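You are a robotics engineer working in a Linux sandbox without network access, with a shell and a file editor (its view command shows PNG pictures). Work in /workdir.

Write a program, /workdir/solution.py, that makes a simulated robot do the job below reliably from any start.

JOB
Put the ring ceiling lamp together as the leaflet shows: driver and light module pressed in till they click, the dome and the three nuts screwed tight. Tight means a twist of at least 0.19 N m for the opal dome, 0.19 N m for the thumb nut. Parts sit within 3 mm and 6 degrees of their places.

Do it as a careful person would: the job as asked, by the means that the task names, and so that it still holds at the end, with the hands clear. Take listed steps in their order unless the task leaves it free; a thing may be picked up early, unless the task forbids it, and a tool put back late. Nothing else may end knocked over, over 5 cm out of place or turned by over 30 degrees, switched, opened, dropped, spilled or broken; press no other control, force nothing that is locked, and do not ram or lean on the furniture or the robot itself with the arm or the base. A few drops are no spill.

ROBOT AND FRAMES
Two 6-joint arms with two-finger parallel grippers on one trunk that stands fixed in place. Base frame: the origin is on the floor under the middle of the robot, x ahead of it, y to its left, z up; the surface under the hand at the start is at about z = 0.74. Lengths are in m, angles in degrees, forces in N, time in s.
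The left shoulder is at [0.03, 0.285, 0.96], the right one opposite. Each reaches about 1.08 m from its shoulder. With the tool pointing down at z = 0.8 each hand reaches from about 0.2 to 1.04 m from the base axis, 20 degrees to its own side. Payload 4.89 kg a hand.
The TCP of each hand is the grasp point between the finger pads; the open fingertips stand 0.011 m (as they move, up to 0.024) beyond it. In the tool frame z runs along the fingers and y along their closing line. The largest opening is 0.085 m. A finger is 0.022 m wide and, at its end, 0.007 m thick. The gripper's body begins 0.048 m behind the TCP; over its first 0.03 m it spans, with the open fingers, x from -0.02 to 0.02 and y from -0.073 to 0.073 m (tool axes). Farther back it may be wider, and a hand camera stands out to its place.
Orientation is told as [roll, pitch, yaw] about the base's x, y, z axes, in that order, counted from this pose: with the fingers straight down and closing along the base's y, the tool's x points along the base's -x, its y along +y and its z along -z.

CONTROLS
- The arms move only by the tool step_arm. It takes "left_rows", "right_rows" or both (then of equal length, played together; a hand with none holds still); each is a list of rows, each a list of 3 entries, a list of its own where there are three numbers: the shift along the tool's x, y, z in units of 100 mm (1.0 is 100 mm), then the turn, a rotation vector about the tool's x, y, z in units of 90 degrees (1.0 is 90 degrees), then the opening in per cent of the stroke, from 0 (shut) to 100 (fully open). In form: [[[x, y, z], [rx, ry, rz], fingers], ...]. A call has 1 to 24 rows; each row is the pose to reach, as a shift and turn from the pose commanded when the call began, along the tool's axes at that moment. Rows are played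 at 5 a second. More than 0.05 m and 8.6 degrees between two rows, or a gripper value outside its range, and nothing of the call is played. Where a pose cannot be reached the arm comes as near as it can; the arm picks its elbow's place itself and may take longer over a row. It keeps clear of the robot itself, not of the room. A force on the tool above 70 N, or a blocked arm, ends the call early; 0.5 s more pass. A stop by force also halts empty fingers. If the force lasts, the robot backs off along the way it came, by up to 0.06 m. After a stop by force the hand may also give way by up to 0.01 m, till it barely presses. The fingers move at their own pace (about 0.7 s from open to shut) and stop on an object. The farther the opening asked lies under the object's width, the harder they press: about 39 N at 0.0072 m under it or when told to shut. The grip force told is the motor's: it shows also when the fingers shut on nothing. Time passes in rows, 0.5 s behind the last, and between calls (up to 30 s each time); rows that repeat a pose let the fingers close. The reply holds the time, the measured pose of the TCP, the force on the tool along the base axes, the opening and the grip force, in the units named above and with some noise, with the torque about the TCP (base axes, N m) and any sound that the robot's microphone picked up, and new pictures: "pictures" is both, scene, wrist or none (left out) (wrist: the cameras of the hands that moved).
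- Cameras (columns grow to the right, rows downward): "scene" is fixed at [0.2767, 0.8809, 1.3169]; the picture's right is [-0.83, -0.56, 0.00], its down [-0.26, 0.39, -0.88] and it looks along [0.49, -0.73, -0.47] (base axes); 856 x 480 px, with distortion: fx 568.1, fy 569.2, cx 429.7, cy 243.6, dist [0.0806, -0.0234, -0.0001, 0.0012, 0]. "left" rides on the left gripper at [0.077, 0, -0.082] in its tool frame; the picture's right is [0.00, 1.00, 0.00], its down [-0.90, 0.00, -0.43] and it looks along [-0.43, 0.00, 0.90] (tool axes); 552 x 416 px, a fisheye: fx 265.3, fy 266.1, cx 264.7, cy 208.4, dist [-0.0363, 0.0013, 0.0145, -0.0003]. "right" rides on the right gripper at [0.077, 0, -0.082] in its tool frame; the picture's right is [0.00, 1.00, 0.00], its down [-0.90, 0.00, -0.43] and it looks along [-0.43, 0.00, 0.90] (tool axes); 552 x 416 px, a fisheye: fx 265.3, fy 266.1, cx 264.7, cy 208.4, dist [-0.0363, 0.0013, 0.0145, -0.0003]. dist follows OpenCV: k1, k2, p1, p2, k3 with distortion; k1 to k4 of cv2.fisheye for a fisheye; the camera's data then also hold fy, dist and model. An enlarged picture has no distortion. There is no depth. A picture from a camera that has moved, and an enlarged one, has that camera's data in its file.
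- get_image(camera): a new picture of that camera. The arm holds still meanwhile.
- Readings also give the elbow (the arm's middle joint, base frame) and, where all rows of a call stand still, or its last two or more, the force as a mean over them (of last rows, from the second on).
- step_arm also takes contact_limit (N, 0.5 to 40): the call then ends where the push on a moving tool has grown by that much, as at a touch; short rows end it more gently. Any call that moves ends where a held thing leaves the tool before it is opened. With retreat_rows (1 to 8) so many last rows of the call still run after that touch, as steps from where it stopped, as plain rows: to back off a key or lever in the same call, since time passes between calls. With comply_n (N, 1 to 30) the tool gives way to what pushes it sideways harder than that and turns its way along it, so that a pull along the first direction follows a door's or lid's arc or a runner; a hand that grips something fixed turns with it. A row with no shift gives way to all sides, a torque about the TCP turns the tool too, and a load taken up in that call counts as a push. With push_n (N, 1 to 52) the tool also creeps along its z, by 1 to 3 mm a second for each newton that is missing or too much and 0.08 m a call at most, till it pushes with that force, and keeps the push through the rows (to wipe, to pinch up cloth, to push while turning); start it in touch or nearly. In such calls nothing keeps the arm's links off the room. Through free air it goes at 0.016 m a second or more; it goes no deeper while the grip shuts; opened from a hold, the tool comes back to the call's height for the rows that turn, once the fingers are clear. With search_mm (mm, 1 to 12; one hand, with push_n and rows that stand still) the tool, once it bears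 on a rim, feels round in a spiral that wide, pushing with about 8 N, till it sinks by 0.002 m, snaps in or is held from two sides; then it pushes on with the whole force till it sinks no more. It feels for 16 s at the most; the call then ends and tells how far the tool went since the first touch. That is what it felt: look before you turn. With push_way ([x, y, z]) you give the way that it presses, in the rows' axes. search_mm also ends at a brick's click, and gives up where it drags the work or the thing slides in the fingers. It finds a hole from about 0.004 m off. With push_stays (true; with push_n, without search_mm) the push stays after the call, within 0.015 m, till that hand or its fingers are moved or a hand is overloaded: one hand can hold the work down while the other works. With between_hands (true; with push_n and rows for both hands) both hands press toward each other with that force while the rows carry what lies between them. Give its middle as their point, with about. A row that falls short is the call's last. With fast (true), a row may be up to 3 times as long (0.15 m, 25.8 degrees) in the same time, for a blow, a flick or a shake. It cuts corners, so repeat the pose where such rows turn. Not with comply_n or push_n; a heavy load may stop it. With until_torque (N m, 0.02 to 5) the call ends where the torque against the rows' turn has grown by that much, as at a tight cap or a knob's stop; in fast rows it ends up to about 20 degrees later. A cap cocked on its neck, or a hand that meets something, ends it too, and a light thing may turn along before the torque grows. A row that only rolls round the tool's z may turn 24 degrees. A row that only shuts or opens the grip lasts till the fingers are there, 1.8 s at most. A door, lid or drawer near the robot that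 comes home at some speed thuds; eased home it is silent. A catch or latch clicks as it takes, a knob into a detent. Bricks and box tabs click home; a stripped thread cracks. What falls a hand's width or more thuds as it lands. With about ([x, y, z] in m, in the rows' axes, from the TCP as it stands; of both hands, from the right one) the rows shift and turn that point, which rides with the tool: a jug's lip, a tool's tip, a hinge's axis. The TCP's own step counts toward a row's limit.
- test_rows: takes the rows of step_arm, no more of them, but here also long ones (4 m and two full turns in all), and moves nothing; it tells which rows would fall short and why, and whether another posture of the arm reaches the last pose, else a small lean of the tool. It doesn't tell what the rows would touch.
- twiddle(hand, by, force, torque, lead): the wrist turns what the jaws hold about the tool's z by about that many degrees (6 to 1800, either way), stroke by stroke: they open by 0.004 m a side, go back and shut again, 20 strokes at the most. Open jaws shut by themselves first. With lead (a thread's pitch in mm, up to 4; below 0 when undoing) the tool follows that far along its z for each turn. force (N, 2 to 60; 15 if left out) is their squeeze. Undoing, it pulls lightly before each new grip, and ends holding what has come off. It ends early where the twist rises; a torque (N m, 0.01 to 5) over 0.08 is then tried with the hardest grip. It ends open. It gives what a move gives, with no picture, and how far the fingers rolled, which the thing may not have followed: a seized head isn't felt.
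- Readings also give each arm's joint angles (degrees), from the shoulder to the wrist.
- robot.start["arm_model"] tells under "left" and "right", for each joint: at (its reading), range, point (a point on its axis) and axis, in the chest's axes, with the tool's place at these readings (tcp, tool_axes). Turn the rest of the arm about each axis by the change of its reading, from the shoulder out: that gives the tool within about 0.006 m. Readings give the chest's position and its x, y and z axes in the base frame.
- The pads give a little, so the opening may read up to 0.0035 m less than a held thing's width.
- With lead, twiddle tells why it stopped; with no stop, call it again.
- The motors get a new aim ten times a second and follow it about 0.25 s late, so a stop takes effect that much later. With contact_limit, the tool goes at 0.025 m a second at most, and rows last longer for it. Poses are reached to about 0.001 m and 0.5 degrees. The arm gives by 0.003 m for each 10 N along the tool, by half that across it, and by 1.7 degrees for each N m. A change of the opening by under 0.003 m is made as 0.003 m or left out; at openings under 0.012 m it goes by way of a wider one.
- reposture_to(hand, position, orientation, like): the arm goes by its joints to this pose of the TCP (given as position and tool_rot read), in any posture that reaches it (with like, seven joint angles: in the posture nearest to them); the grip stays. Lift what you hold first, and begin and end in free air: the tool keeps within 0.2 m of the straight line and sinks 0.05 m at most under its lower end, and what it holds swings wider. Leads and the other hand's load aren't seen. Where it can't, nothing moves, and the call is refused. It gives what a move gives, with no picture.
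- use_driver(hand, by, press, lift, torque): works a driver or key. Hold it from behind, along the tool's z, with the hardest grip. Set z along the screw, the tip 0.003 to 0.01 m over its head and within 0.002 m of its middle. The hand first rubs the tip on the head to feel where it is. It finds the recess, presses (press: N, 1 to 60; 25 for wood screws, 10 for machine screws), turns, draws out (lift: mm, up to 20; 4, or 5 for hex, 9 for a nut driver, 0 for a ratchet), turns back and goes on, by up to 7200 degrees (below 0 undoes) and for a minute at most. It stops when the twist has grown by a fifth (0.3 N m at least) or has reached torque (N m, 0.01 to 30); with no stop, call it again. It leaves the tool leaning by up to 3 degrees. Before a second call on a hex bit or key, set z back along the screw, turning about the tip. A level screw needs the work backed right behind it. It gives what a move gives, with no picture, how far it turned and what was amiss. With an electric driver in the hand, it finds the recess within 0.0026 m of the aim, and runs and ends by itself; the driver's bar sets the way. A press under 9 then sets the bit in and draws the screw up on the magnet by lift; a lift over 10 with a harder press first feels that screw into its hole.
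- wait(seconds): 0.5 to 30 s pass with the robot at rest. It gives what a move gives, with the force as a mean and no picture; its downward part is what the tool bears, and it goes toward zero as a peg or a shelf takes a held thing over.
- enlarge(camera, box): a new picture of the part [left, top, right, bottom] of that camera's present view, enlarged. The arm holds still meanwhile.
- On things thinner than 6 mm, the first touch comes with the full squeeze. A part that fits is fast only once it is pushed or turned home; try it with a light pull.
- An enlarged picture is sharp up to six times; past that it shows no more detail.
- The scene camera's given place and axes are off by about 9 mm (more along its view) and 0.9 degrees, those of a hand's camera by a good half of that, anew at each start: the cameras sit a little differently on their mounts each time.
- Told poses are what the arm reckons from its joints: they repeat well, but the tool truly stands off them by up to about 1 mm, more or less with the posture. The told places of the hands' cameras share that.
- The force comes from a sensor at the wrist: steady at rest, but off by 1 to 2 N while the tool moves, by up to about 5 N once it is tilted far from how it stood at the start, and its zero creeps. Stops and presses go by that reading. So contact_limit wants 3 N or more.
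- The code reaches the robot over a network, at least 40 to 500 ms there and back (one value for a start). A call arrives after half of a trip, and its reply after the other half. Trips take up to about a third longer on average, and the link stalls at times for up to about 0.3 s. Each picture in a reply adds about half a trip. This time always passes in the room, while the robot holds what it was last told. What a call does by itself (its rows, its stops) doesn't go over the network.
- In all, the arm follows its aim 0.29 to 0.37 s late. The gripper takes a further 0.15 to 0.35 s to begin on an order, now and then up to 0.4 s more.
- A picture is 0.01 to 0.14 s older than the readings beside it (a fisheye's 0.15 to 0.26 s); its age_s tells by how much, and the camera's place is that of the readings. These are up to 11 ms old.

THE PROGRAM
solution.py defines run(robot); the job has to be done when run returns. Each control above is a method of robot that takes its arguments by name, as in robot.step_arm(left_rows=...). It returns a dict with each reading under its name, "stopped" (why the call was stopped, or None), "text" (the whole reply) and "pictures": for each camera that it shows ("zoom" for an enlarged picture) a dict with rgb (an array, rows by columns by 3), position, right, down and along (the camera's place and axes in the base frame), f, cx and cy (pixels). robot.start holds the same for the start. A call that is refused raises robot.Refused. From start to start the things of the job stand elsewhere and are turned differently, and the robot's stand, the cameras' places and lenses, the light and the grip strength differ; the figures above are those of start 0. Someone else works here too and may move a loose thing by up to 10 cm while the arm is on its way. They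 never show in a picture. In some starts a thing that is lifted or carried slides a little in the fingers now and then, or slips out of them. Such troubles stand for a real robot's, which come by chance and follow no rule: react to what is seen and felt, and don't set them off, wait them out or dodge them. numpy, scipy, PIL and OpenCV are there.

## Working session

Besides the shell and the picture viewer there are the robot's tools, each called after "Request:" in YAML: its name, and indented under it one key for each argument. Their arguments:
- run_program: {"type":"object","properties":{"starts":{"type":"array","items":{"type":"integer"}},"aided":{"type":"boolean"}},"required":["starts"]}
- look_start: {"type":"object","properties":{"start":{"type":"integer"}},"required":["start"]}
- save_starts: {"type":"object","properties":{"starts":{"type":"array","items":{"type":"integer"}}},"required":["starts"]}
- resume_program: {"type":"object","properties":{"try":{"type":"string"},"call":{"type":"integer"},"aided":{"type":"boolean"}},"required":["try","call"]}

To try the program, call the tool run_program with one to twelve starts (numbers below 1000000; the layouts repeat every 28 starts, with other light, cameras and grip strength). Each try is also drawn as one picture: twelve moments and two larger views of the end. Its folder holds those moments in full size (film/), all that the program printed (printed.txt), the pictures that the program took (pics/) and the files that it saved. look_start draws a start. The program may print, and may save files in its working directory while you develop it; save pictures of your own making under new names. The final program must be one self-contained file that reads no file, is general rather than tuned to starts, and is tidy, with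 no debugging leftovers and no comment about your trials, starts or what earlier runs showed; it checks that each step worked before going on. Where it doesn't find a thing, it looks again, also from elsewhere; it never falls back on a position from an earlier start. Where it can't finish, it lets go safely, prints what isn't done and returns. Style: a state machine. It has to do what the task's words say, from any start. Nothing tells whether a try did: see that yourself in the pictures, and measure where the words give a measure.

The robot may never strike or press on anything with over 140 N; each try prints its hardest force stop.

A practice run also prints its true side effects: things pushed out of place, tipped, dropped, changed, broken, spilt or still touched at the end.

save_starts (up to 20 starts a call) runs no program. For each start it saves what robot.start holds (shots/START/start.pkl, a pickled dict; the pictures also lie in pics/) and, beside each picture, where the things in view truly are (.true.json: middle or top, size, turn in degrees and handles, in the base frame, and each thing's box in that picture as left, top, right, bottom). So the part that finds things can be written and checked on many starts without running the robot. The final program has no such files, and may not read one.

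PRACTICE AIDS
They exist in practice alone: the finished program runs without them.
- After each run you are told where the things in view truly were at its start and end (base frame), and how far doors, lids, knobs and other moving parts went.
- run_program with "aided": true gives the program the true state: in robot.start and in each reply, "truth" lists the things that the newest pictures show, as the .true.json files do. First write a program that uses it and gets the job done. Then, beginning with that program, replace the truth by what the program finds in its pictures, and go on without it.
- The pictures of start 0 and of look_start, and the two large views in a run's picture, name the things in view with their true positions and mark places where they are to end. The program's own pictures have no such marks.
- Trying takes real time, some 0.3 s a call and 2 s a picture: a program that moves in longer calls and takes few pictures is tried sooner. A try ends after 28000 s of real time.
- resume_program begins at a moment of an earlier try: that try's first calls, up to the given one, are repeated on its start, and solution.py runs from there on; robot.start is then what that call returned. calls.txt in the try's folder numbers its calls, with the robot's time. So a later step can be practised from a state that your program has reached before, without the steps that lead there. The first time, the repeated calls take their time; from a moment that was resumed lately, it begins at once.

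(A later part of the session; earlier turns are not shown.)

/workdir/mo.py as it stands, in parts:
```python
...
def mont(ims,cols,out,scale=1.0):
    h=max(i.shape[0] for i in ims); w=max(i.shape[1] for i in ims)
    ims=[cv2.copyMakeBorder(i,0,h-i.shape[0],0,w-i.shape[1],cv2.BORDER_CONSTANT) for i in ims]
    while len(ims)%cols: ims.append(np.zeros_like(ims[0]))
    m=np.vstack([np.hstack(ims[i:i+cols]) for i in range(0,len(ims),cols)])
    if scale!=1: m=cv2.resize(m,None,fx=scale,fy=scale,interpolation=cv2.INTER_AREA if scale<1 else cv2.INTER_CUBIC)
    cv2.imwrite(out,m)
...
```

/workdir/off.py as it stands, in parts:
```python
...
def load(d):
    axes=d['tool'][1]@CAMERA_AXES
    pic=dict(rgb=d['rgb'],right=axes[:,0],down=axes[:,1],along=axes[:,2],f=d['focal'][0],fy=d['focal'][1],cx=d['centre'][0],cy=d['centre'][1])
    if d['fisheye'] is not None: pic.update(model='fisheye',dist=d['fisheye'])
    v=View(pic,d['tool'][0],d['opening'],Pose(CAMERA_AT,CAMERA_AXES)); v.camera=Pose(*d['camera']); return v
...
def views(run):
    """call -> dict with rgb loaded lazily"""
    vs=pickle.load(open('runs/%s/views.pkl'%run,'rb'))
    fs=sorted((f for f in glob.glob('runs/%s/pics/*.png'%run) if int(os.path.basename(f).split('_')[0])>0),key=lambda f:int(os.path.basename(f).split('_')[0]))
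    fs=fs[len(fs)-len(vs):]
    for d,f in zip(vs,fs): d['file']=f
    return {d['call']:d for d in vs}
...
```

```bash
cd /workdir; sed -n 366,520p runs/040_start45/log.txt | cut -c1-230
```

```text
c743 t1238 cpu94 RELEASE nut turned 2258 w24.8
c745 t1242 cpu94 INSPECT nut turned 2258 w36.5
     f123 pic748 spot lamp (802.8 154.3 740.0 l0.0,0.0 y-88.2) sh 0.80 n 664
     lamp (803.3 154.3 740.0 l0.0,0.0 y-88.0)
     f124 pic748 spot nut (769.0 211.1 840.7 l0.2,-0.2 y-87.4) sh 0.83 n 72
c748 t1246 cpu95 CHOOSE nut w85.3
c748 t1246 cpu95 SURVEY nut w85.3
     things nut(919,141 q0.5)
c760 t1265 cpu96 CHOOSE nut w85.3
c760 t1265 cpu96 LOOK nut w85.3 [nut (918.7 141.3 740.0 l0.0,0.0 y0.0)]
     f125 pic764 identify nut (919.0 141.3 740.0 l0.0,0.0 y0.3) sh 1.00 n 14 next nut on its head 1.00, nut on its side 0.93
c764 t1271 cpu97 PICK nut w85.3
     grasp None
     grasp None
     grasp None
     grasp None
     grasp None
     grasp None
     grasp None
     grasp None
     grasp None
     grasp None
     grasp None
     grasp None
     grasp ('left', '(918.9 154.1 769.7 l-40.0,-0.2 y90.3)', 0.025, False, 'roll 89 stretch 0.756')
c764 t1271 cpu117 CHOOSE nut w85.3
c764 t1271 cpu117 DRAW_LAMP nut w85.3
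c769 t1305 cpu117 INSPECT nut w40.0
     f126 pic773 spot lamp (805.2 152.1 740.0 l0.0,0.0 y-89.0) sh 0.09 n 662
     lamp None
     f127 pic774 spot lamp (763.9 114.2 739.9 l0.0,0.0 y124.6) sh 0.76 n 646
     lamp (764.5 114.3 740.0 l0.0,0.0 y-115.2)
     f128 pic777 spot lamp (764.3 114.2 739.9 l0.0,0.0 y-115.7) sh 0.86 n 667
     lamp (764.4 114.3 740.0 l0.0,0.0 y-115.7)
c777 t1326 cpu129 CHOOSE nut w85.3
c777 t1326 cpu129 LOOK nut w85.3 [nut (919.0 141.3 740.0 l0.0,0.0 y0.3)]
     f129 pic781 identify nut on its head (921.0 141.7 740.0 l-0.0,0.0 y22.8) sh 0.65 n 26 next nut 0.65, nut on its side 0.52
c781 t1330 cpu131 CHOOSE nut w85.3
c781 t1330 cpu131 LOOK nut w85.3 [nut (919.0 141.3 740.0 l0.0,0.0 y0.3)]
     f130 pic785 identify nut on its side (919.9 141.0 740.0 l0.0,-0.0 y22.7) sh 0.75 n 28 next nut 0.67, nut on its head 0.63
c785 t1336 cpu132 PICK nut w85.3
     grasp None
     grasp None
     grasp None
     grasp None
     grasp None
     grasp ('left', '(919.3 142.6 773.6 l-4.6,-1.9 y-67.3)', np.float64(0.01902940062332424), False, 'roll -59 stretch 0.782')
c785 t1336 cpu134 CHOOSE nut w85.3
c785 t1336 cpu134 DRAW_LAMP nut w85.3
c790 t1352 cpu134 INSPECT nut w40.0
     f131 pic794 spot lamp (758.6 112.5 740.0 l0.0,0.0 y-116.4) sh 0.07 n 679
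     lamp None
     f132 pic795 spot lamp (712.8 79.5 739.9 l0.0,0.0 y116.8) sh 0.72 n 641
     lamp (713.4 79.4 740.0 l0.0,0.0 y-123.0)
     f133 pic798 spot lamp (713.2 79.8 739.9 l0.0,0.0 y-123.3) sh 0.86 n 666
     lamp (713.2 79.8 740.0 l0.0,0.0 y-123.3)
c798 t1374 cpu147 CHOOSE nut w85.3
c798 t1374 cpu147 LOOK nut w85.3 [nut on its side (919.9 141.0 740.0 l0.0,-0.0 y22.7)]
     f134 pic802 identify nut (920.3 141.3 740.0 l0.0,0.0 y20.9) sh 0.46 n 72 next 
     f135 pic802 spot nut on its side (919.4 139.9 740.1 l-0.0,0.0 y26.4) sh 0.45 n 75
c802 t1378 cpu149 CHOOSE nut w85.3
c802 t1378 cpu149 SURVEY nut w85.3
     things nut on its side(920,141 q0.5)
c830 t1431 cpu151 CHOOSE nut w84.8
c830 t1431 cpu151 LOOK nut w84.8 [nut on its side (919.9 141.0 740.0 l0.0,-0.0 y22.7)]
     f136 pic836 identify nut (919.1 141.1 740.0 l0.0,-0.0 y-0.8) sh 0.62 n 72 next nut on its head 0.61
c836 t1441 cpu153 CHOOSE nut w85.3
c836 t1441 cpu153 LOOK nut w85.3 [nut on its side (919.9 141.0 740.0 l0.0,-0.0 y22.7)]
     f137 pic840 identify nut on its side (918.9 141.4 739.9 l0.0,0.0 y97.9) sh 0.58 n 78 next 
c840 t1447 cpu154 CHOOSE nut w85.3
c840 t1447 cpu154 SURVEY nut w85.3
     things nut on its side(920,141 q0.5)
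c868 t1499 cpu157 CHOOSE nut w84.8
c868 t1499 cpu157 LOOK nut w84.8 [nut on its side (919.9 141.0 740.0 l0.0,-0.0 y22.7)]
     f138 pic874 identify nut (919.1 141.3 740.0 l0.0,-0.0 y-1.0) sh 0.64 n 72 next nut on its head 0.61
c874 t1509 cpu158 PICK nut w85.3
     grasp ('left', '(917.6 142.1 769.6 l-2.6,-4.3 y-31.0)', 0.025, False, 'roll -22 stretch 0.773')
     f139 pic877 spot nut (919.1 141.4 740.0 l0.0,-0.0 y-1.2) sh 0.61 n 72
     f140 pic886 spot_held nut (920.8 142.7 786.5 l-0.7,0.1 y-1.0) sh 0.44 n 43 held (-0.6 2.5 28.4 l0.4,4.9 y-30.0)
c886 t1527 cpu159 SET_DOWN nut w26.7
     f141 pic889 spot_held nut (881.9 220.9 761.7 l-0.7,0.1 y-1.0) sh 0.44 n 43 held (-0.6 2.5 28.5 l0.4,4.9 y-30.0)
     c892 l con4 p[878.0, 220.4, 769.5] F[-1.0, 0.8, 0.8] T[-0.14, -0.15, 0.01] w26.7 g32 row 8: CONTACT 
c894 t1541 cpu159 CHOOSE nut w43.2
c894 t1541 cpu159 LOOK nut w43.2 [nut (880.0 220.0 740.0 l0.0,0.0 y-1.2)]
     f142 pic899 identify nut (879.0 218.6 740.0 l-0.0,0.0 y-0.0) sh 0.71 n 72 next nut on its head 0.60
c899 t1546 cpu161 PICK nut w85.3
     grasp ('left', '(879.0 218.6 768.9 l-0.0,0.0 y-15.0)', 0.025, True, 'roll -10 stretch 0.736')
     f143 pic902 spot nut (879.1 218.9 740.0 l0.0,-0.0 y-1.3) sh 0.64 n 72
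     f144 pic911 spot_held nut (879.7 218.4 786.3 l-0.0,0.1 y-1.5) sh 0.47 n 38 held (-1.0 -0.0 27.2 l0.0,0.1 y-13.9)
c911 t1563 cpu161 ALIGN nut w25.9
     f145 pic915 spot_held nut (654.0 50.5 883.0 l-0.1,-0.1 y145.2) sh 0.49 n 45 held (-1.2 0.0 27.5 l-0.1,0.3 y-13.7)
     f146 pic916 spot lamp (714.6 80.3 739.8 l-0.0,-0.0 y-123.2) sh 0.79 n 637
     lamp (714.6 80.3 740.0 l0.0,0.0 y-123.2)
c916 t1571 cpu162 LOWER nut w25.9
     f147 pic921 spot_held nut (654.6 50.8 861.4 l-0.1,-0.1 y145.8) sh 0.40 n 48 held (-1.1 0.1 27.3 l0.0,-0.0 y-13.8)
     c925 l con6 p[655.2, 49.5, 879.7] F[-0.6, -0.1, 1.5] T[-0.09, -0.12, 0.0] w25.9 g31 row 6: CONTACT 
     c926 l pus6,sea3 p[657.4, 48.1, 879.7] F[-1.1, 0.3, 0.1] T[-0.07, -0.11, 0.0] w25.9 g32 row 4: it sank and bears again, or is held from two sides 
c927 t1596 cpu162 ALIGN nut w25.9
     f148 pic930 spot_held nut (655.6 51.0 883.3 l0.5,-0.0 y145.9) sh 0.55 n 38 held (-1.3 -0.0 27.4 l0.1,-0.3 y-14.1)
     f149 pic931 spot lamp (714.6 80.5 739.8 l-0.0,-0.0 y-123.1) sh 0.82 n 648
     lamp (714.2 80.7 740.0 l0.0,0.0 y-123.3)
c931 t1598 cpu163 LOWER nut w25.9
     f150 pic935 spot_held nut (654.9 51.1 860.5 l7.5,5.9 y146.6) sh 0.41 n 59 held (-2.8 0.1 27.2 l0.4,-9.5 y-14.7)
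     c939 l con6 p[656.7, 48.4, 879.5] F[-1.2, -0.1, 1.5] T[-0.11, -0.17, 0.0] w25.9 g32 row 6: CONTACT 
     c940 l pus6,sea3 p[656.7, 37.7, 870.2] F[-1.8, -1.1, 1.1] T[-0.1, -0.16, 0.01] w25.9 g31 row 4: it sank and bears again, or is held from two sides 
c940 t1622 cpu163 TURN nut w25.9
     c941 l pus4,unt0.15 p[641.1, 55.1, 868.9] F[-11.2, -2.0, 4.8] T[-0.07, 0.09, -0.03] w25.9 g32  
c941 t1625 cpu163 REGRIP nut turned 120 w25.9
c949 t1636 cpu163 RELEASE nut turned 120 w0.0
c952 t1641 cpu163 INSPECT nut turned 120 w35.9
     f151 pic955 spot lamp (713.1 79.9 739.9 l0.0,0.0 y-123.4) sh 0.79 n 691
     lamp (713.1 79.9 740.0 l0.0,0.0 y-123.4)
     f152 pic955 spot nut (654.6 51.0 841.6 l-0.0,0.0 y-115.9) sh 0.08 n 72
c955 t1646 cpu164 SEARCH nut w85.3
c958 t1650 cpu164 CHOOSE nut w85.3
c958 t1650 cpu164 LOOK nut w85.3 [nut (639.0 62.8 771.1 l0.0,0.0 y0.0) aside]
     f153 pic962 identify nut on its side (641.0 63.5 771.1 l0.0,0.0 y10.7) sh 0.84 n 70 next nut on its head 0.51, nut 0.51, nut on its side 0.51
c962 t1653 cpu166 PICK nut w85.3
     f154 pic965 spot nut on its side (641.8 63.2 771.1 l0.0,0.0 y7.7) sh 0.93 n 15
     c967 l con6 p[641.7, 63.3, 866.0] F[-1.2, 0.4, 1.7] T[-0.08, -0.14, -0.02] w27.3 g0 row 9: CONTACT 
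c967 t1668 cpu169 LOOK nut w27.3 [nut on its side (641.0 63.5 771.1 l0.0,0.0 y10.7) aside]
     f155 pic972 identify nut on its side (641.0 63.7 771.1 l0.0,-0.0 y11.0) sh 0.83 n 71 next 
c972 t1675 cpu170 PICK nut w85.3
     f156 pic975 spot nut on its side (641.2 62.8 771.2 l0.0,0.0 y8.7) sh 0.66 n 71
     c977 l con6 p[640.7, 62.1, 866.2] F[-0.9, 0.6, 1.5] T[-0.05, -0.12, -0.01] w27.3 g0 row 9: CONTACT 
c977 t1688 cpu174 LOOK nut w27.3 [nut on its side (641.2 62.8 771.2 l0.0,0.0 y8.7) aside]
     f157 pic982 identify nut on its side (641.1 63.5 771.1 l0.0,-0.0 y11.0) sh 0.86 n 70 next nut on its head 0.54, nut on its side 0.51
c982 t1692 cpu175 PICK nut w84.8
     f158 pic985 spot nut on its side (641.1 63.2 771.1 l0.0,-0.0 y10.5) sh 0.86 n 42
     c987 l con6 p[641.5, 62.8, 863.4] F[-0.9, 0.3, 0.2] T[-0.07, -0.13, -0.03] w34.8 g0 row 9: CONTACT 
c987 t1705 cpu179 LOOK nut w34.8 [nut on its side (641.1 63.2 771.1 l0.0,-0.0 y10.5) aside]
     f159 pic993 identify nut on its side (641.0 63.5 771.1 l-0.0,-0.0 y10.1) sh 0.79 n 68 next nut on its head 0.54, nut on its side 0.54
c993 t1710 cpu180 PICK nut w85.3
     f160 pic996 spot nut on its side (641.6 63.8 771.1 l-0.0,0.0 y10.5) sh 0.60 n 52
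     c998 l con6 p[635.9, 62.1, 865.6] F[-0.6, 0.5, 1.2] T[-0.06, -0.14, 0.0] w33.2 g0 row 9: CONTACT 
c998 t1725 cpu184 LOOK nut w33.2 [nut on its side (641.6 63.8 771.1 l-0.0,0.0 y10.5) aside]
     f161 pic1004 identify nut on its side (641.1 63.7 771.1 l0.0,-0.0 y10.9) sh 0.87 n 71 next nut on its head 0.54, nut on its side 0.54
c1004 t1733 cpu185 PICK nut w84.8
     f162 pic1008 spot nut on its side (641.4 63.6 771.1 l0.0,0.0 y10.4) sh 0.79 n 53
     c1010 l con6 p[639.9, 72.9, 859.6] F[-0.2, 1.1, -0.2] T[-0.14, -0.04, -0.01] w26.7 g0 row 11: CONTACT 
c1010 t1750 cpu188 LOOK nut w26.7 [nut on its side (641.4 63.6 771.1 l0.0,0.0 y10.4) aside]
     f163 pic1015 identify nut on its side (641.2 63.5 771.0 l0.0,-0.0 y9.9) sh 0.85 n 68 next nut on its side 0.55
c1015 t1757 cpu190 PICK nut w85.3
     f164 pic1019 spot nut on its side (641.5 63.6 771.1 l0.0,0.0 y9.5) sh 0.75 n 69
     c1021 l con6 p[643.7, 53.7, 868.5] F[-1.4, -0.5, 3.3] T[-0.05, -0.07, -0.05] w27.3 g0 row 9: CONTACT 
c1021 t1771 cpu193 LOOK nut w27.3 [nut on its side (641.5 63.6 771.1 l0.0,0.0 y9.5) aside]
     f165 pic1026 identify nut on its side (641.2 63.7 771.1 l0.0,-0.0 y11.5) sh 0.83 n 70 next nut on its head 0.53, nut on its side 0.53
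c1026 t1776 cpu195 PICK nut w85.3
     f166 pic1030 spot nut on its side (641.2 63.9 771.0 l0.0,-0.0 y10.6) sh 0.81 n 68
     c1032 l con6 p[649.4, 63.3, 863.8] F[0.3, -3.1, 2.2] T[0.33, -0.02, -0.19] w35.1 g0 row 9: CONTACT 
c1032 t1790 cpu198 LOOK nut w35.1 [nut on its side (641.2 63.9 771.0 l0.0,-0.0 y10.6) aside]
     f167 pic1037 identify nut on its side (641.1 63.7 771.1 l0.0,-0.0 y11.3) sh 0.83 n 71 next nut on its head 0.56
c1037 t1795 cpu200 PICK nut w85.3
     f168 pic1040 spot nut on its side (641.2 64.0 771.1 l0.0,0.0 y11.6) sh 0.61 n 77
     c1042 l con6 p[639.4, 69.7, 831.6] F[-0.5, 1.5, 1.0] T[-0.2, -0.08, -0.01] w29.2 g0 row 16: CONTACT 
```

```bash
cd /workdir; cat mo.py; cat off.py; cat > q.py <<'E'
from mo import *
import cv2
ims=[cv2.imread('runs/040_start45/f%03d.jpg'%k) for k in (125,129,130,134,136,137,138,139,140,142,143,145)]
mont(ims,4,'v/m.png')
import pickle
V=pickle.load(open('runs/040_start45/views.pkl','rb'))
for v in V:
    if v['call'] in (764,802,874,899,915,955):
        print(v['call'],[t for t in v['truth'] if 'nut' in t['name']] if v['truth'] else None)
E
python3 q.py | cut -c1-1200; grep -n -E "nut" runs/040_start45/log.txt | sed -n 1,40p | cut -c1-200
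```

```text
import cv2,numpy as np,sys,glob
def mont(ims,cols,out,scale=1.0):
    h=max(i.shape[0] for i in ims); w=max(i.shape[1] for i in ims)
    ims=[cv2.copyMakeBorder(i,0,h-i.shape[0],0,w-i.shape[1],cv2.BORDER_CONSTANT) for i in ims]
    while len(ims)%cols: ims.append(np.zeros_like(ims[0]))
    m=np.vstack([np.hstack(ims[i:i+cols]) for i in range(0,len(ims),cols)])
    if scale!=1: m=cv2.resize(m,None,fx=scale,fy=scale,interpolation=cv2.INTER_AREA if scale<1 else cv2.INTER_CUBIC)
    cv2.imwrite(out,m)
if __name__=='__main__':
    run=glob.glob('runs/%03d_*'%int(sys.argv[1]))[0]; cols=int(sys.argv[2]); scale=float(sys.argv[3])
    fs=[f for a in sys.argv[4:] for f in sorted(glob.glob(run+'/pics/%03d_*.png'%int(a)) if a.isdigit() else glob.glob(run+'/'+a))]
    ims=[]
    for f in fs:
        im=cv2.imread(f); cv2.putText(im,f.split('/')[-1][:-4],(5,15),0,0.5,(0,0,255),1); ims.append(im)
    mont(ims,cols,'v/m.png',scale)
from solution import *
import pickle,json,time,sys,collections,glob
from mo import mont
NAMES={'canopy':'lamp canopy','driver':'lamp driver','cover plate':'cover plate','light module':'light module','dome':'opal dome','small ring':'small light ring','large ring':'large light ring','sleeve':'spacer sleeve','nut':'thumb nut'}
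ALLS=[CANOPY,DRIVER,PLATE,MODULE,DOME,SLEEVE,NUT,SMALL_RING,LARGE_RING]
def load(d):
    axes=d['tool'][1]@CAMERA_AXES
    pic=dict(rgb=d['rgb'],right=axes[:,0],down=axes[:,1],along=axes[:,2],f=d['focal'][0],fy=d['focal'][1],cx=d['centre'][0],cy=d['centre'][1])
    if d['fisheye'] is not None: pic.update(model='fisheye',dist=d['fisheye'])
    v=View(pic,d['tool'][0],d['opening'],Pose(CAMERA_AT,CAMERA_AXES)); v.camera=Pose(*d['camera']); return v
def paint(ch):
    im=np.zeros(ch.seen.shape+(3,),np.uint8); im[ch.bare]=(120,150,160); im[ch.dark]=(60,30,30); im[ch.white]=255; im[ch.brass]=(0,180,255); return im
import os
def views(run):
    """call -> dict with rgb loaded lazily"""
    vs=pickle.load(open('runs/%s/views.pkl'%run,'rb'))
    fs=sorted((f for f in glob.glob('runs/%s/pics/*.png'%run) if int(os.path.basename(f).split('_')[0])>0),key=lambda f:int(os.path.basename(f).split('_')[0]))
    fs=fs[len(fs)-len(vs):]
    for d,f in zip(vs,fs): d['file']=f
    return {d['call']:d for d in vs}
def vload(d):
    d=dict(d); d['rgb']=cv2.imread(d['file'])[:,:,::-1]; return load(d)
def rough(view,found):
    part, pose = found.shape.part, found.pose @ found.shape.frame
    side = unit(pose.into(view.camera.p))[2]
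    if part.marks is None or abs(side) < 0.3: return np.nan
    patch = lattice(1.0, 0.05) * [*part.marks[:2],0] + part.height * (side > 0) * UP
    grey = ndimage.map_coordinates(view.channels[part.marks[3]], view.project(pose.out(patch)).T[::-1], order=1, mode="nearest")
    fine, coarse = (ndimage.gaussian_filter(grey.reshape(41, 41), blur) for blur in (1.0, 4.0))
    return round(float(np.std(fine-coarse)),3)
def thaw(run,call):
    """a Job from a checkpoint, without a robot"""
    import zlib,re,solution as S
    src=open('dev/trace.py').read(); ns=dict(vars(S)); exec(src[src.index('_SH=dict'):src.index('def run(robot)')],ns)
    cp=pickle.load(open('runs/%s/cp.pkl'%run,'rb')); name,frozen=pickle.loads(zlib.decompress(cp[call]))
    job=ns['_thaw'](frozen,{}); start=pickle.load(open('runs/%s/start.pkl'%run,'rb'))
    for h in (job.left,job.right):
        h.reply=dict(start); h.reply[h.name+'_position']=h.aim.p; h.reply[h.name+'_tool_rot']=Rotation.from_matrix(h.aim.R@DOWN).as_euler('xyz',degrees=True)
    return job
def plan_view(job,out='v/m.png'):
    b=job.bench; im=np.zeros(GRID.shape[:2]+(3,),np.uint8); im[b.beyond<0]=(120,150,160); im[b.top]=(150,180,190)
    for t in b.others():
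        for c,i,o,lo,hi in t.shape.tubes:
            u=cells_of(t.pose.out(c)); cv2.circle(im,tuple((u*16).astype(int)),int(o/CELL*16),(0,0,255) if t.sure else (255,0,0),1,cv2.LINE_AA,4)
    cv2.imwrite(out,cv2.resize(im[::-1,::-1],None,fx=1.5,fy=1.5))
764 [{'name': 'thumb nut', 'centre': [0.92, 0.142, 0.752], 'size': [0.025, 0.025, 0.018], 'yaw': 10.0, 'tilt': 57, 'foot_top_z': [0.733, 0.77]}, {'name': 'thumb nut', 'centre': [0.87, 0.157, 0.851], 'size': [0.025, 0.025, 0.018], 'yaw': -16.0, 'tilt': 0, 'foot_top_z': [0.842, 0.86]}, {'name': 'thumb nut', 'centre': [0.77, 0.212, 0.851], 'size': [0.025, 0.025, 0.018], 'yaw': 134.0, 'tilt': 0, 'foot_top_z': [0.842, 0.86]}]
802 [{'name': 'thumb nut', 'centre': [0.92, 0.142, 0.752], 'size': [0.025, 0.025, 0.018], 'yaw': 10.0, 'tilt': 57, 'foot_top_z': [0.733, 0.77]}, {'name': 'thumb nut', 'centre': [0.769, 0.044, 0.851], 'size': [0.025, 0.025, 0.018], 'yaw': -51.0, 'tilt': 0, 'foot_top_z': [0.842, 0.86]}, {'name': 'thumb nut', 'centre': [0.718, 0.147, 0.851], 'size': [0.025, 0.025, 0.018], 'yaw': 98.0, 'tilt': 0, 'foot_top_z': [0.842, 0.86]}]
874 [{'name': 'thumb nut', 'centre': [0.92, 0.142, 0.752], 'size': [0.025, 0.025, 0.018], 'yaw': 10.0, 'tilt': 57, 'foot_top_z': [0.733, 0.77]}, {'name': 'thumb nut', 'centre': [0.769, 0.044, 0.851], 'size': [0.025, 0.025, 0.018], 'yaw': -51.0, 'tilt': 0, 'foot_top_z': [0.842, 0.86]}, {'name': 'thumb nut', 'centre': [0.718, 0.147, 0.851], 'size': [0.025, 0.025, 0.018], 'yaw': 98.0, 'tilt': 0, 'foot_top_z': [0.842, 0.86]}]
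899 [{'name': 'thumb nut', 'centre': [0.88, 0.22, 0.752], 'size': [0.025, 0.025, 0.018], 'yaw': 9.0, 'tilt': 57, 'foot_top_z': [0.733, 0.77]}, {'name': 'thumb nut', 'centre': [0.769, 0.044, 0.851], 'size': [0.025, 0.025, 0.018], 'yaw': -51.0, 'tilt': 0, 'foot_top_z': [0.842, 0.86]}, {'name': 'thumb nut', 'centre': [0.718, 0.147, 0.851], 'size': [0.025, 0.025, 0.018], 'yaw': 98.0, 'tilt': 0, 'foot_top_z': [0.842, 0.86]}]
915 [{'name': 'thumb nut', 'centre': [0.655, 0.052, 0.894], 'size': [0.025, 0.025, 0.018], 'yaw': 156.0, 'tilt': 58, 'foot_top_z': [0.875, 0.912]}, {'name': 'thumb nut', 'centre': [0.769, 0.044, 0.851], 'size': [0.025, 0.025, 0.018], 'yaw': -51.0, 'tilt': 0, 'foot_top_z': [0.842, 0.86]}, {'name': 'thumb nut', 'centre': [0.718, 0.147, 0.851], 'size': [0.025, 0.025, 0.018], 'yaw': 98.0, 'tilt': 0, 'foot_top_z': [0.842, 0.86]}]
955 [{'name': 'thumb nut', 'centre': [0.641, 0.065, 0.784], 'size': [0.025, 0.025, 0.018], 'yaw': 98.0, 'tilt': 84, 'foot_top_z': [0.767, 0.801]}, {'name': 'thumb nut', 'centre': [0.769, 0.044, 0.851], 'size': [0.025, 0.025, 0.018], 'yaw': -51.0, 'tilt': 0, 'foot_top_z': [0.842, 0.86]}, {'name': 'thumb nut', 'centre': [0.718, 0.147, 0.851], 'size': [0.025, 0.025, 0.018], 'yaw': 98.0, 'tilt': 0, 'foot_top_z': [0.842, 0.86]}]
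2:     things nut(637,150 q0.2) sleeve(661,306 q0.2) cover plate(915,383 q1.5) small ring(720,493 q1.5) sleeve(667,264 q0.2) canopy(802,145 q1.5) large ring(867,-274 q1.3) light module(695,-23 q0.4) d
7:     things nut(630,159 q0.2) sleeve(653,315 q0.2) cover plate(905,390 q1.5) small ring(715,500 q1.5) sleeve(663,271 q0.2) large ring(865,-261 q1.3) light module(694,-15 q0.5) dome(967,45 q0.3) driv
133:c269 t463 cpu45 LOOK small ring w85.3 [nut (993.9 134.4 740.0 l0.0,0.0 y0.0) aside]
134:     f048 pic273 identify nut (995.2 134.5 740.1 l-0.0,-0.0 y6.0) sh 0.94 n 71 next nut on its head 0.85, nut on its side 0.59
137:     f049 pic278 spot nut (995.2 134.4 740.2 l-0.0,-0.0 y5.7) sh 1.00 n 60
138:     f050 pic287 spot_held nut (994.7 134.3 785.0 l-0.7,-0.3 y5.8) sh 1.00 n 45 held (3.8 -0.5 31.3 l0.5,19.0 y-44.7)
148:c307 t519 cpu50 LOOK small ring w85.3 [nut (918.7 141.3 740.0 l0.0,0.0 y0.0) aside]
149:     f053 pic311 identify nut (919.1 141.3 740.0 l0.0,-0.0 y25.6) sh 0.67 n 72 next nut on its head 0.61
151:c311 t524 cpu53 LOOK small ring w85.3 [nut (918.7 141.3 740.0 l0.0,0.0 y0.0) aside]
152:     f054 pic315 identify nut (920.4 141.3 740.0 l0.0,0.0 y46.8) sh 0.51 n 72 next nut on its side 0.52
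231:c446 t739 cpu75 LOOK large ring w85.3 [nut (763.4 7.0 740.0 l0.0,0.0 y0.0) aside]
232:     f088 pic450 identify nut (764.3 6.7 740.0 l0.0,-0.0 y-8.3) sh 0.94 n 72 next nut on its head 0.99
235:     f089 pic453 spot nut (764.8 6.4 740.1 l0.0,0.0 y-10.3) sh 0.96 n 72
236:     f090 pic462 spot_held nut (764.2 6.8 784.9 l0.2,0.5 y-10.4) sh 1.00 n 36 held (-0.6 -0.1 29.1 l-0.3,-0.4 y77.5)
238:     f091 pic465 spot_held nut (759.6 -59.7 759.4 l-0.2,0.3 y-10.6) sh 0.94 n 36 held (-0.7 -0.2 29.3 l-0.3,-0.1 y77.6)
241:c470 t776 cpu78 LOOK large ring w41.3 [nut (628.7 159.2 740.0 l0.0,0.0 y0.0) aside]
242:     f092 pic475 identify nut (630.4 159.3 740.1 l0.0,0.0 y21.6) sh 0.96 n 72 next nut on its head 0.92, nut on its side 0.53
245:     f093 pic478 spot nut (630.3 159.3 740.0 l0.0,0.0 y21.5) sh 0.94 n 72
246:     f094 pic487 spot_held nut (630.5 159.0 786.1 l0.1,-0.2 y21.3) sh 0.94 n 36 held (-0.7 -0.3 28.4 l0.1,0.1 y-29.7)
248:     f095 pic490 spot_held nut (579.8 159.7 759.6 l0.2,-0.3 y21.1) sh 0.92 n 37 held (-0.7 -0.3 28.4 l-0.1,-0.0 y-29.5)
279:c558 t917 cpu87 CHOOSE nut w85.3
280:c558 t917 cpu87 LOOK nut w85.3 [nut (760.0 -60.0 740.0 l0.0,0.0 y-10.4)]
281:     f109 pic562 identify nut (759.2 -59.4 740.0 l0.0,0.0 y19.6) sh 1.00 n 72 next nut on its head 0.94
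282:c562 t922 cpu89 PICK nut w85.3
284:     f110 pic565 spot nut (759.4 -59.5 740.0 l0.0,0.0 y19.3) sh 0.94 n 72
285:     f111 pic574 spot_held nut (759.3 -59.1 784.9 l-0.1,-0.1 y19.2) sh 0.87 n 39 held (0.2 -0.2 28.5 l-0.5,-0.1 y-59.5)
286:c574 t940 cpu89 ALIGN nut w24.8
287:     f112 pic578 spot_held nut (869.8 155.9 881.7 l-0.2,0.3 y-163.6) sh 1.00 n 39 held (0.3 -0.1 28.4 l-0.5,-0.4 y-59.6)
290:c579 t948 cpu90 LOWER nut w24.8
291:     f114 pic583 spot_held nut (870.1 156.0 860.2 l-0.4,0.2 y-163.7) sh 0.97 n 39 held (0.4 -0.0 28.3 l-0.6,-0.1 y-59.5)
293:c586 t959 cpu90 TURN nut w24.8
295:c587 t962 cpu90 REGRIP nut turned 120 w24.8
296:c594 t972 cpu90 TURN nut turned 120 w24.8
298:c595 t976 cpu90 REGRIP nut turned 420 w24.8
299:c601 t986 cpu90 TURN nut turned 420 w24.8
301:c602 t990 cpu90 REGRIP nut turned 720 w24.8
302:c609 t1001 cpu90 TURN nut turned 720 w24.8
304:c610 t1005 cpu90 REGRIP nut turned 1020 w24.8
305:c617 t1016 cpu90 TURN nut turned 1020 w24.8
307:c618 t1020 cpu90 REGRIP nut turned 1320 w24.8
```

View /workdir/v/m.png

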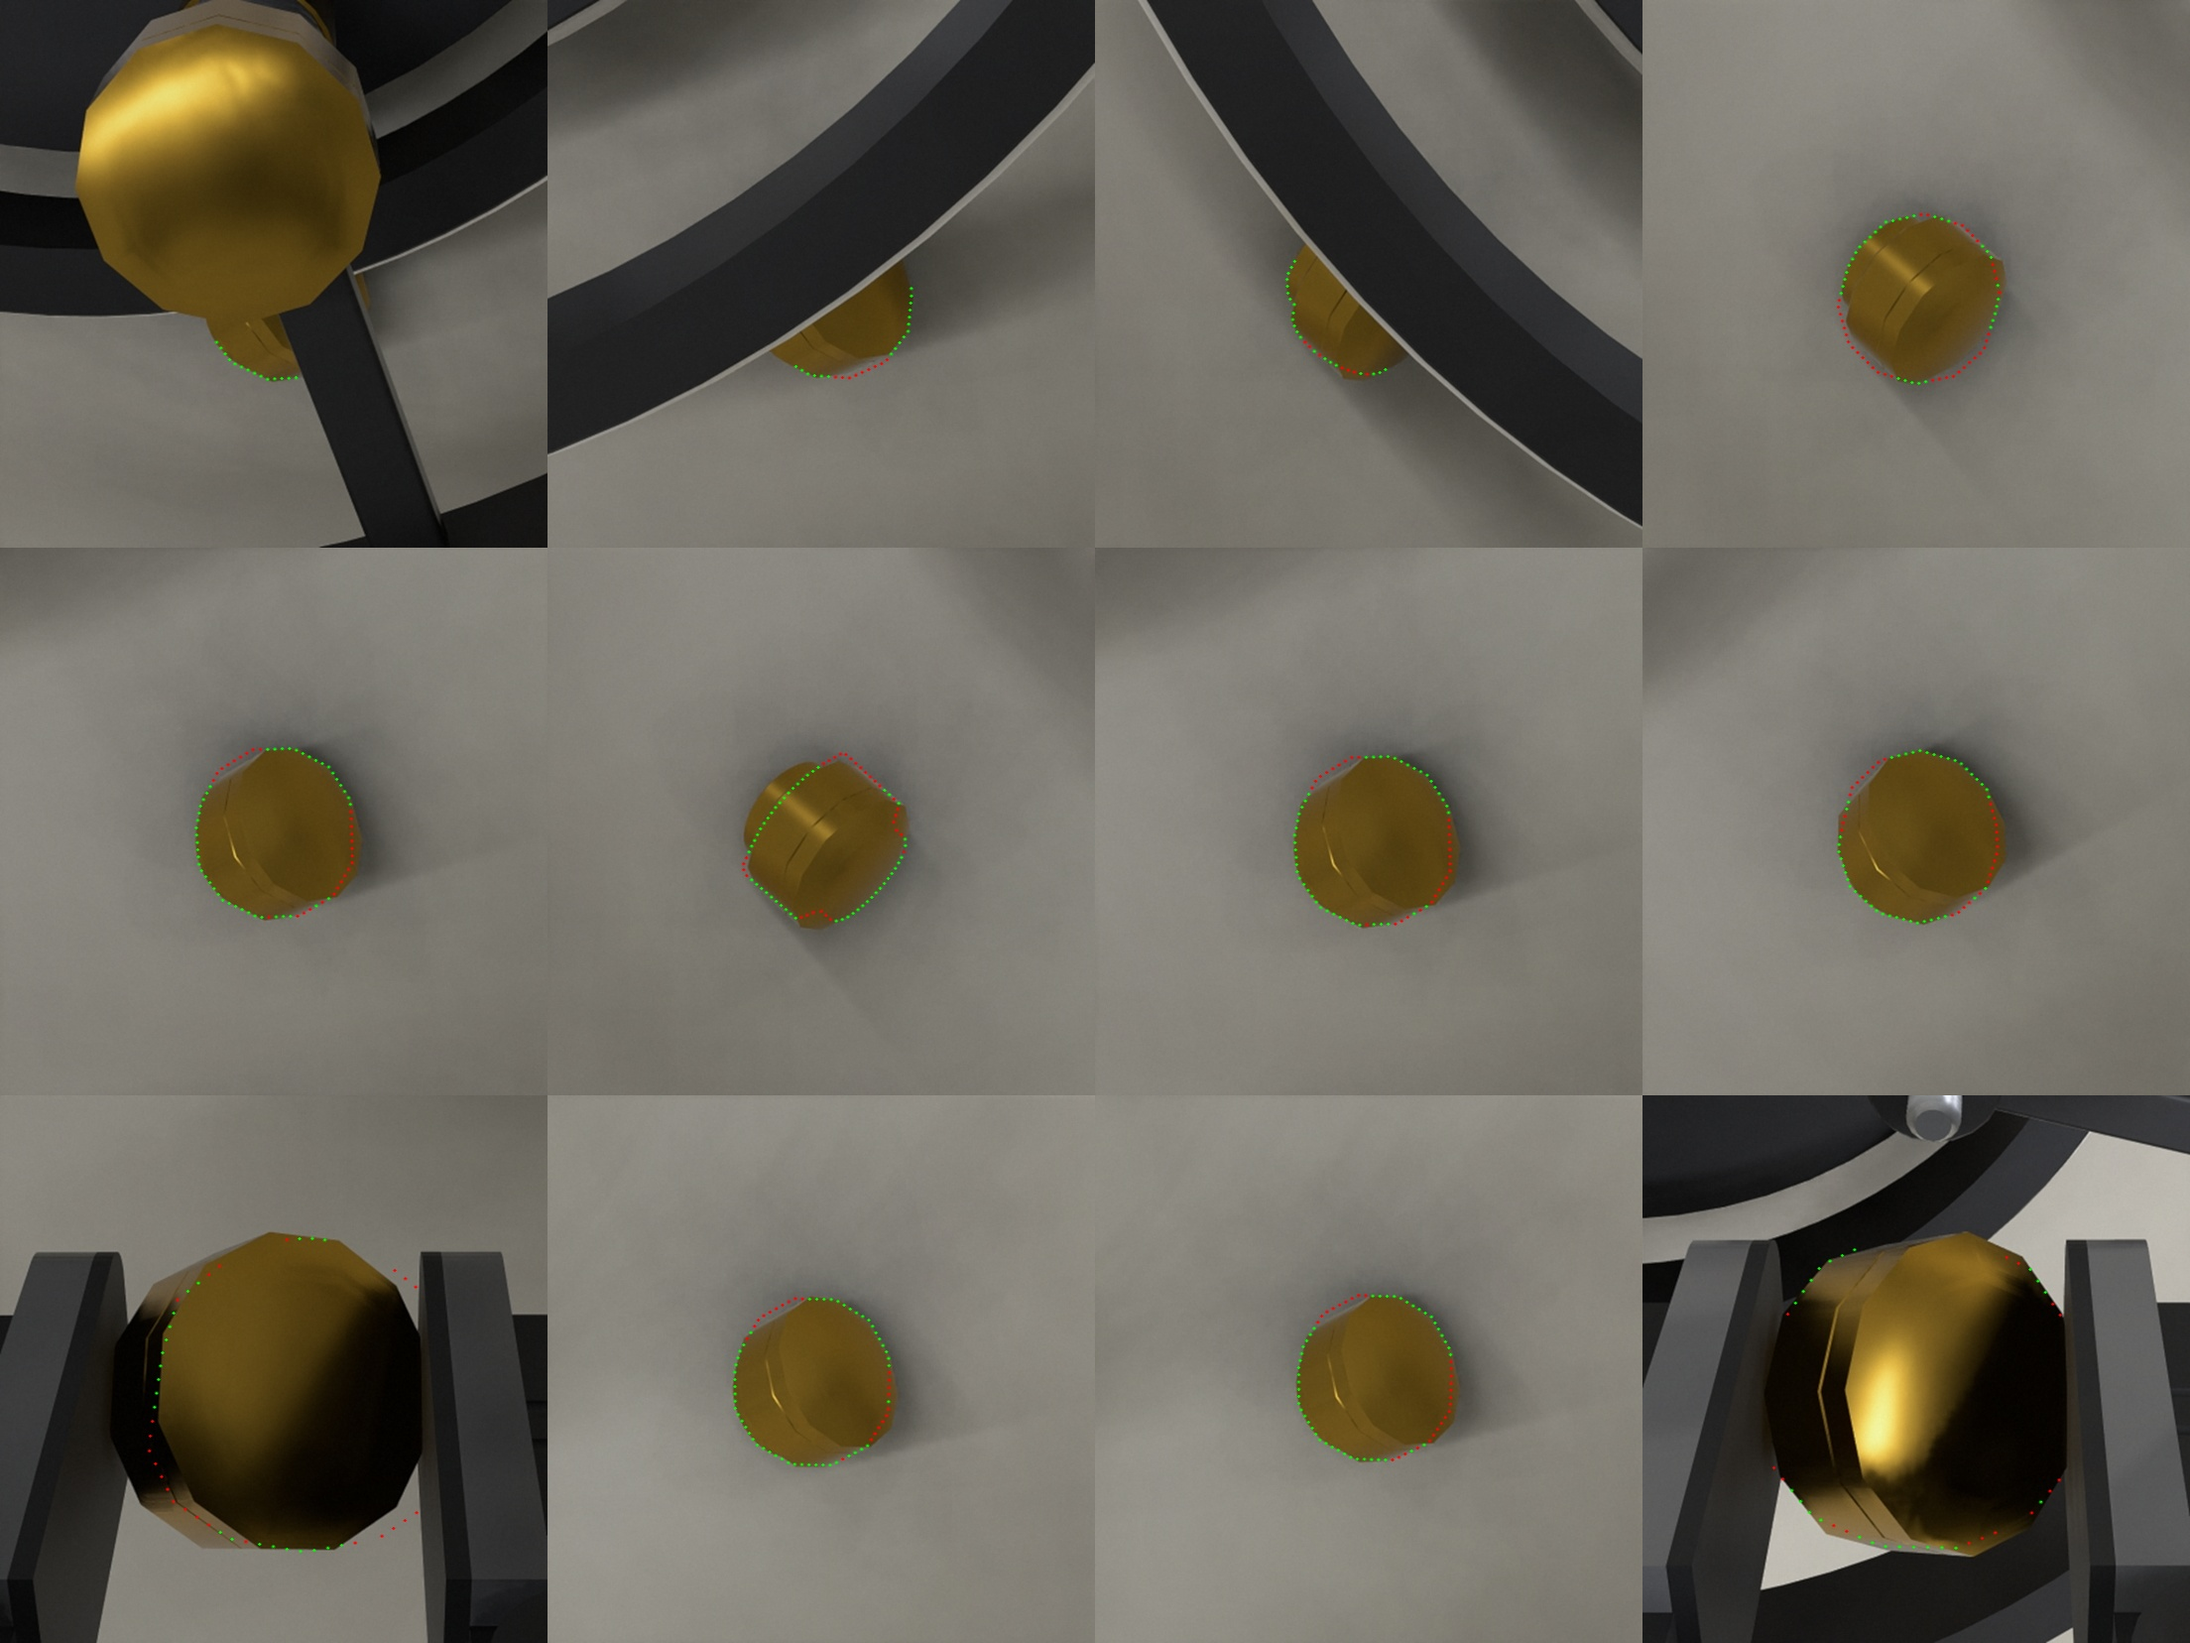

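```bash
cd /workdir; cat > q.py <<'E'
import pickle,glob,collections
C=collections.defaultdict(set)
for f in sorted(glob.glob('runs/*/views.pkl')):
    try: V=pickle.load(open(f,'rb'))
    except Exception: continue
    for v in V:
        if v.get('state') not in('LOOK','SURVEY','INSPECT','SEARCH'): continue
        for t in v.get('truth') or []:
            if t.get('tilt',0)>4 and 'leaflet' not in t['name'] and t['centre'][2]<0.775:
                C[t['name'],int(round(t['tilt']/3)*3)].add(f.split('/')[1])
for k in sorted(C): print(k,len(C[k]),sorted(C[k])[:4])
E
python3 q.py; sed -n '/^def identify/,/^def [a-z_]*(/p' src/c_view.py; sed -n '/^def spot_held/,/^def [a-z_]*(/p' src/c_view.py; grep -n "topple\|ON_SIDE\|TIPPED" src/*
```

```text
def identify(view, shapes, place, reach, others):
    """The best fit at a place among these parts, be they upright or tipped over."""
    fits = [spot(view, shape, Pose(place), reach, others)
            for shape in shapes + [shape for shape in TIPPED if shape.part in shapes]]
    fits += [spot(view, found.shape, found.pose.turned(180.0 * UP), 0.0024, others, turned=False)
             for found in fits if found.shape in ON_SIDE]
    return max(fits, key=lambda found: found.share + 0.06 * (found.shape in shapes) - 0.3 * mismarked(view, found))


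def spot_held(view, shape, held):
def spot_held(view, shape, held):
    """The fit of a gripped part, which may have slid between the pads or tipped about their line."""
    tool = view.tool
    play, windows = [0.002, 0.001, 0.002, 1.0, 1.5, 1.5], NARROW
    if shape.wheel:
        play, windows = [0.002, 0.002, 0.006, 3.0, 3.0, 1.5], WIDE
    pads = tool.out([0.0, 0.0, fingertip(view.opening) - PAD])
    angles = np.arange(-21.0, 22.0, 1.5 if shape.wheel else 3.0)
    poses = [(tool @ held).turned(angle * tool.R[:, 1], pads) for angle in angles]
    slid = sweep([view], shape, poses, lattice(0.0144, 0.0012, tool.R.T[::2]))[0]
    kept, slid = (fit([view], shape, pose, play, frame=tool.R, windows=windows) for pose in (tool @ held, slid))
    return slid if slid.share > kept.share + 0.05 else kept


def first_sight(view, shape, pose, mount):
src/b_shapes.py:78:    face: the height at which most of it shows from above; topple: how far its axis leans when it lies on its side;
src/b_shapes.py:85:    colour, face, slack, topple, marked, patch, blinds, frame = GREY, 0.012, 0.011, 90.0, 0, (), (), Pose()
src/b_shapes.py:313:    colour, topple, marked, patch = BRASS, 84.0, -1, (0.005, 0.005, GREY)
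src/b_shapes.py:328:    """A small part that has toppled about this shape's y axis: onto its side, or on over onto its head."""
src/b_shapes.py:336:        axes = turn([0.0, -part.topple if on_side else -180.0, 0.0]) @ spin(90.0 * (part is DRIVER))
src/b_shapes.py:372:ON_SIDE = [Tipped(part) for part in (DRIVER, MODULE, DOME, NUT, SLEEVE)]
src/b_shapes.py:373:TIPPED = ON_SIDE + [Tipped(shape) for shape in ON_SIDE]
src/c_view.py:279:            for shape in shapes + [shape for shape in TIPPED if shape.part in shapes]]
src/c_view.py:281:             for found in fits if found.shape in ON_SIDE]
src/g_job.py:329:        if thing.sure and thing.shape in ON_SIDE:
src/g_job.py:348:            grasp = bench.plan((self.left, self.right), thing, not self.aside or thing.shape in TIPPED)
src/g_job.py:387:        if grasp.final and thing.shape in TIPPED:Traceback (most recent call last):
  File "/workdir/q.py", line 7, in <module>
    if v.get('state') not in('LOOK','SURVEY','INSPECT','SEARCH'): continue
       ^^^^^
AttributeError: 'list' object has no attribute 'get'
```

```bash
cd /workdir; sed -i "s/        if v.get('state')/        if not isinstance(v,dict) or v.get('state')/" q.py; python3 q.py; sed -n '/^def mismarked/,/^def identify/p' src/c_view.py;  sed -n '/^def spot(/,/^def [a-z_]*(/p' src/c_view.py
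```

```text
('lamp driver', 90) 1 ['027_start7']
('lamp driver', 180) 1 ['027_start7']
('large light ring', 6) 3 ['033_start115', '033_start120', '036_start143']
('light module', 90) 3 ['027_start7', '028_start7', '032_start84']
('light module', 180) 2 ['027_start7', '032_start84']
('opal dome', 180) 3 ['027_start1', '027_start10', '027_start5']
('small light ring', 9) 1 ['036_start146']
('small light ring', 12) 2 ['036_start145', '036_start147']
('small light ring', 15) 1 ['036_start142']
('spacer sleeve', 90) 12 ['027_start12', '027_start13', '029_start12', '030_start58']
('spacer sleeve', 180) 5 ['030_start58', '031_start64', '032_start89', '033_start117']
('thumb nut', 57) 1 ['040_start45']
('thumb nut', 84) 13 ['018_start10', '018_start2', '023_start2', '024_start1']
('thumb nut', 180) 8 ['018_start1', '024_start1', '032_start86', '032_start87']
def mismarked(view, found):
    """Whether the fit has the part's marked face where a blank one shows, or the other way round."""
    part, pose = found.shape.part, found.pose @ found.shape.frame
    side = unit(pose.into(view.camera.p))[2]

    def shade(points, channel):
        pixels = view.project(pose.out(points + part.height * (side > 0) * UP))
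        return ndimage.map_coordinates(view.channels[channel], pixels.T[::-1], order=1, mode="nearest")

    return bool(part.marked) and abs(side) > 0.3 and part.bears_mark(shade) != (side * part.marked > 0)


def identify(view, shapes, place, reach, others):
def spot(view, shape, pose, reach, others=(), turned=True, rise=0.0003):
    """The fit of a shape that stands within `reach` of the pose, maybe `turned` in any way about its axis."""
    def turns():
        period = shape.period if turned and not shape.wheel else 0.0
        return [pose.turned(angle * UP) for angle in np.arange(0.0, max(period, 1.0), 7.5)]

    if reach > 0.02:
        pose, reach = sweep([view], shape, turns(), lattice(reach, 0.003), others, 0.003)[0], 0.006
    poses = sweep([view], shape, turns(), lattice(reach, 0.0012), others, count=1 if shape.wheel else 6)
    if turned and shape.wheel:
        poses = [best_turn(view, shape, pose, others) for pose in poses]
    play = [0.003, 0.003, rise, 300 * rise, 300 * rise, 3.0]
    return best_fit(fit([view], shape, pose, play, others) for pose in poses)


def spot_askew(views, shape, place, reach, others):
```

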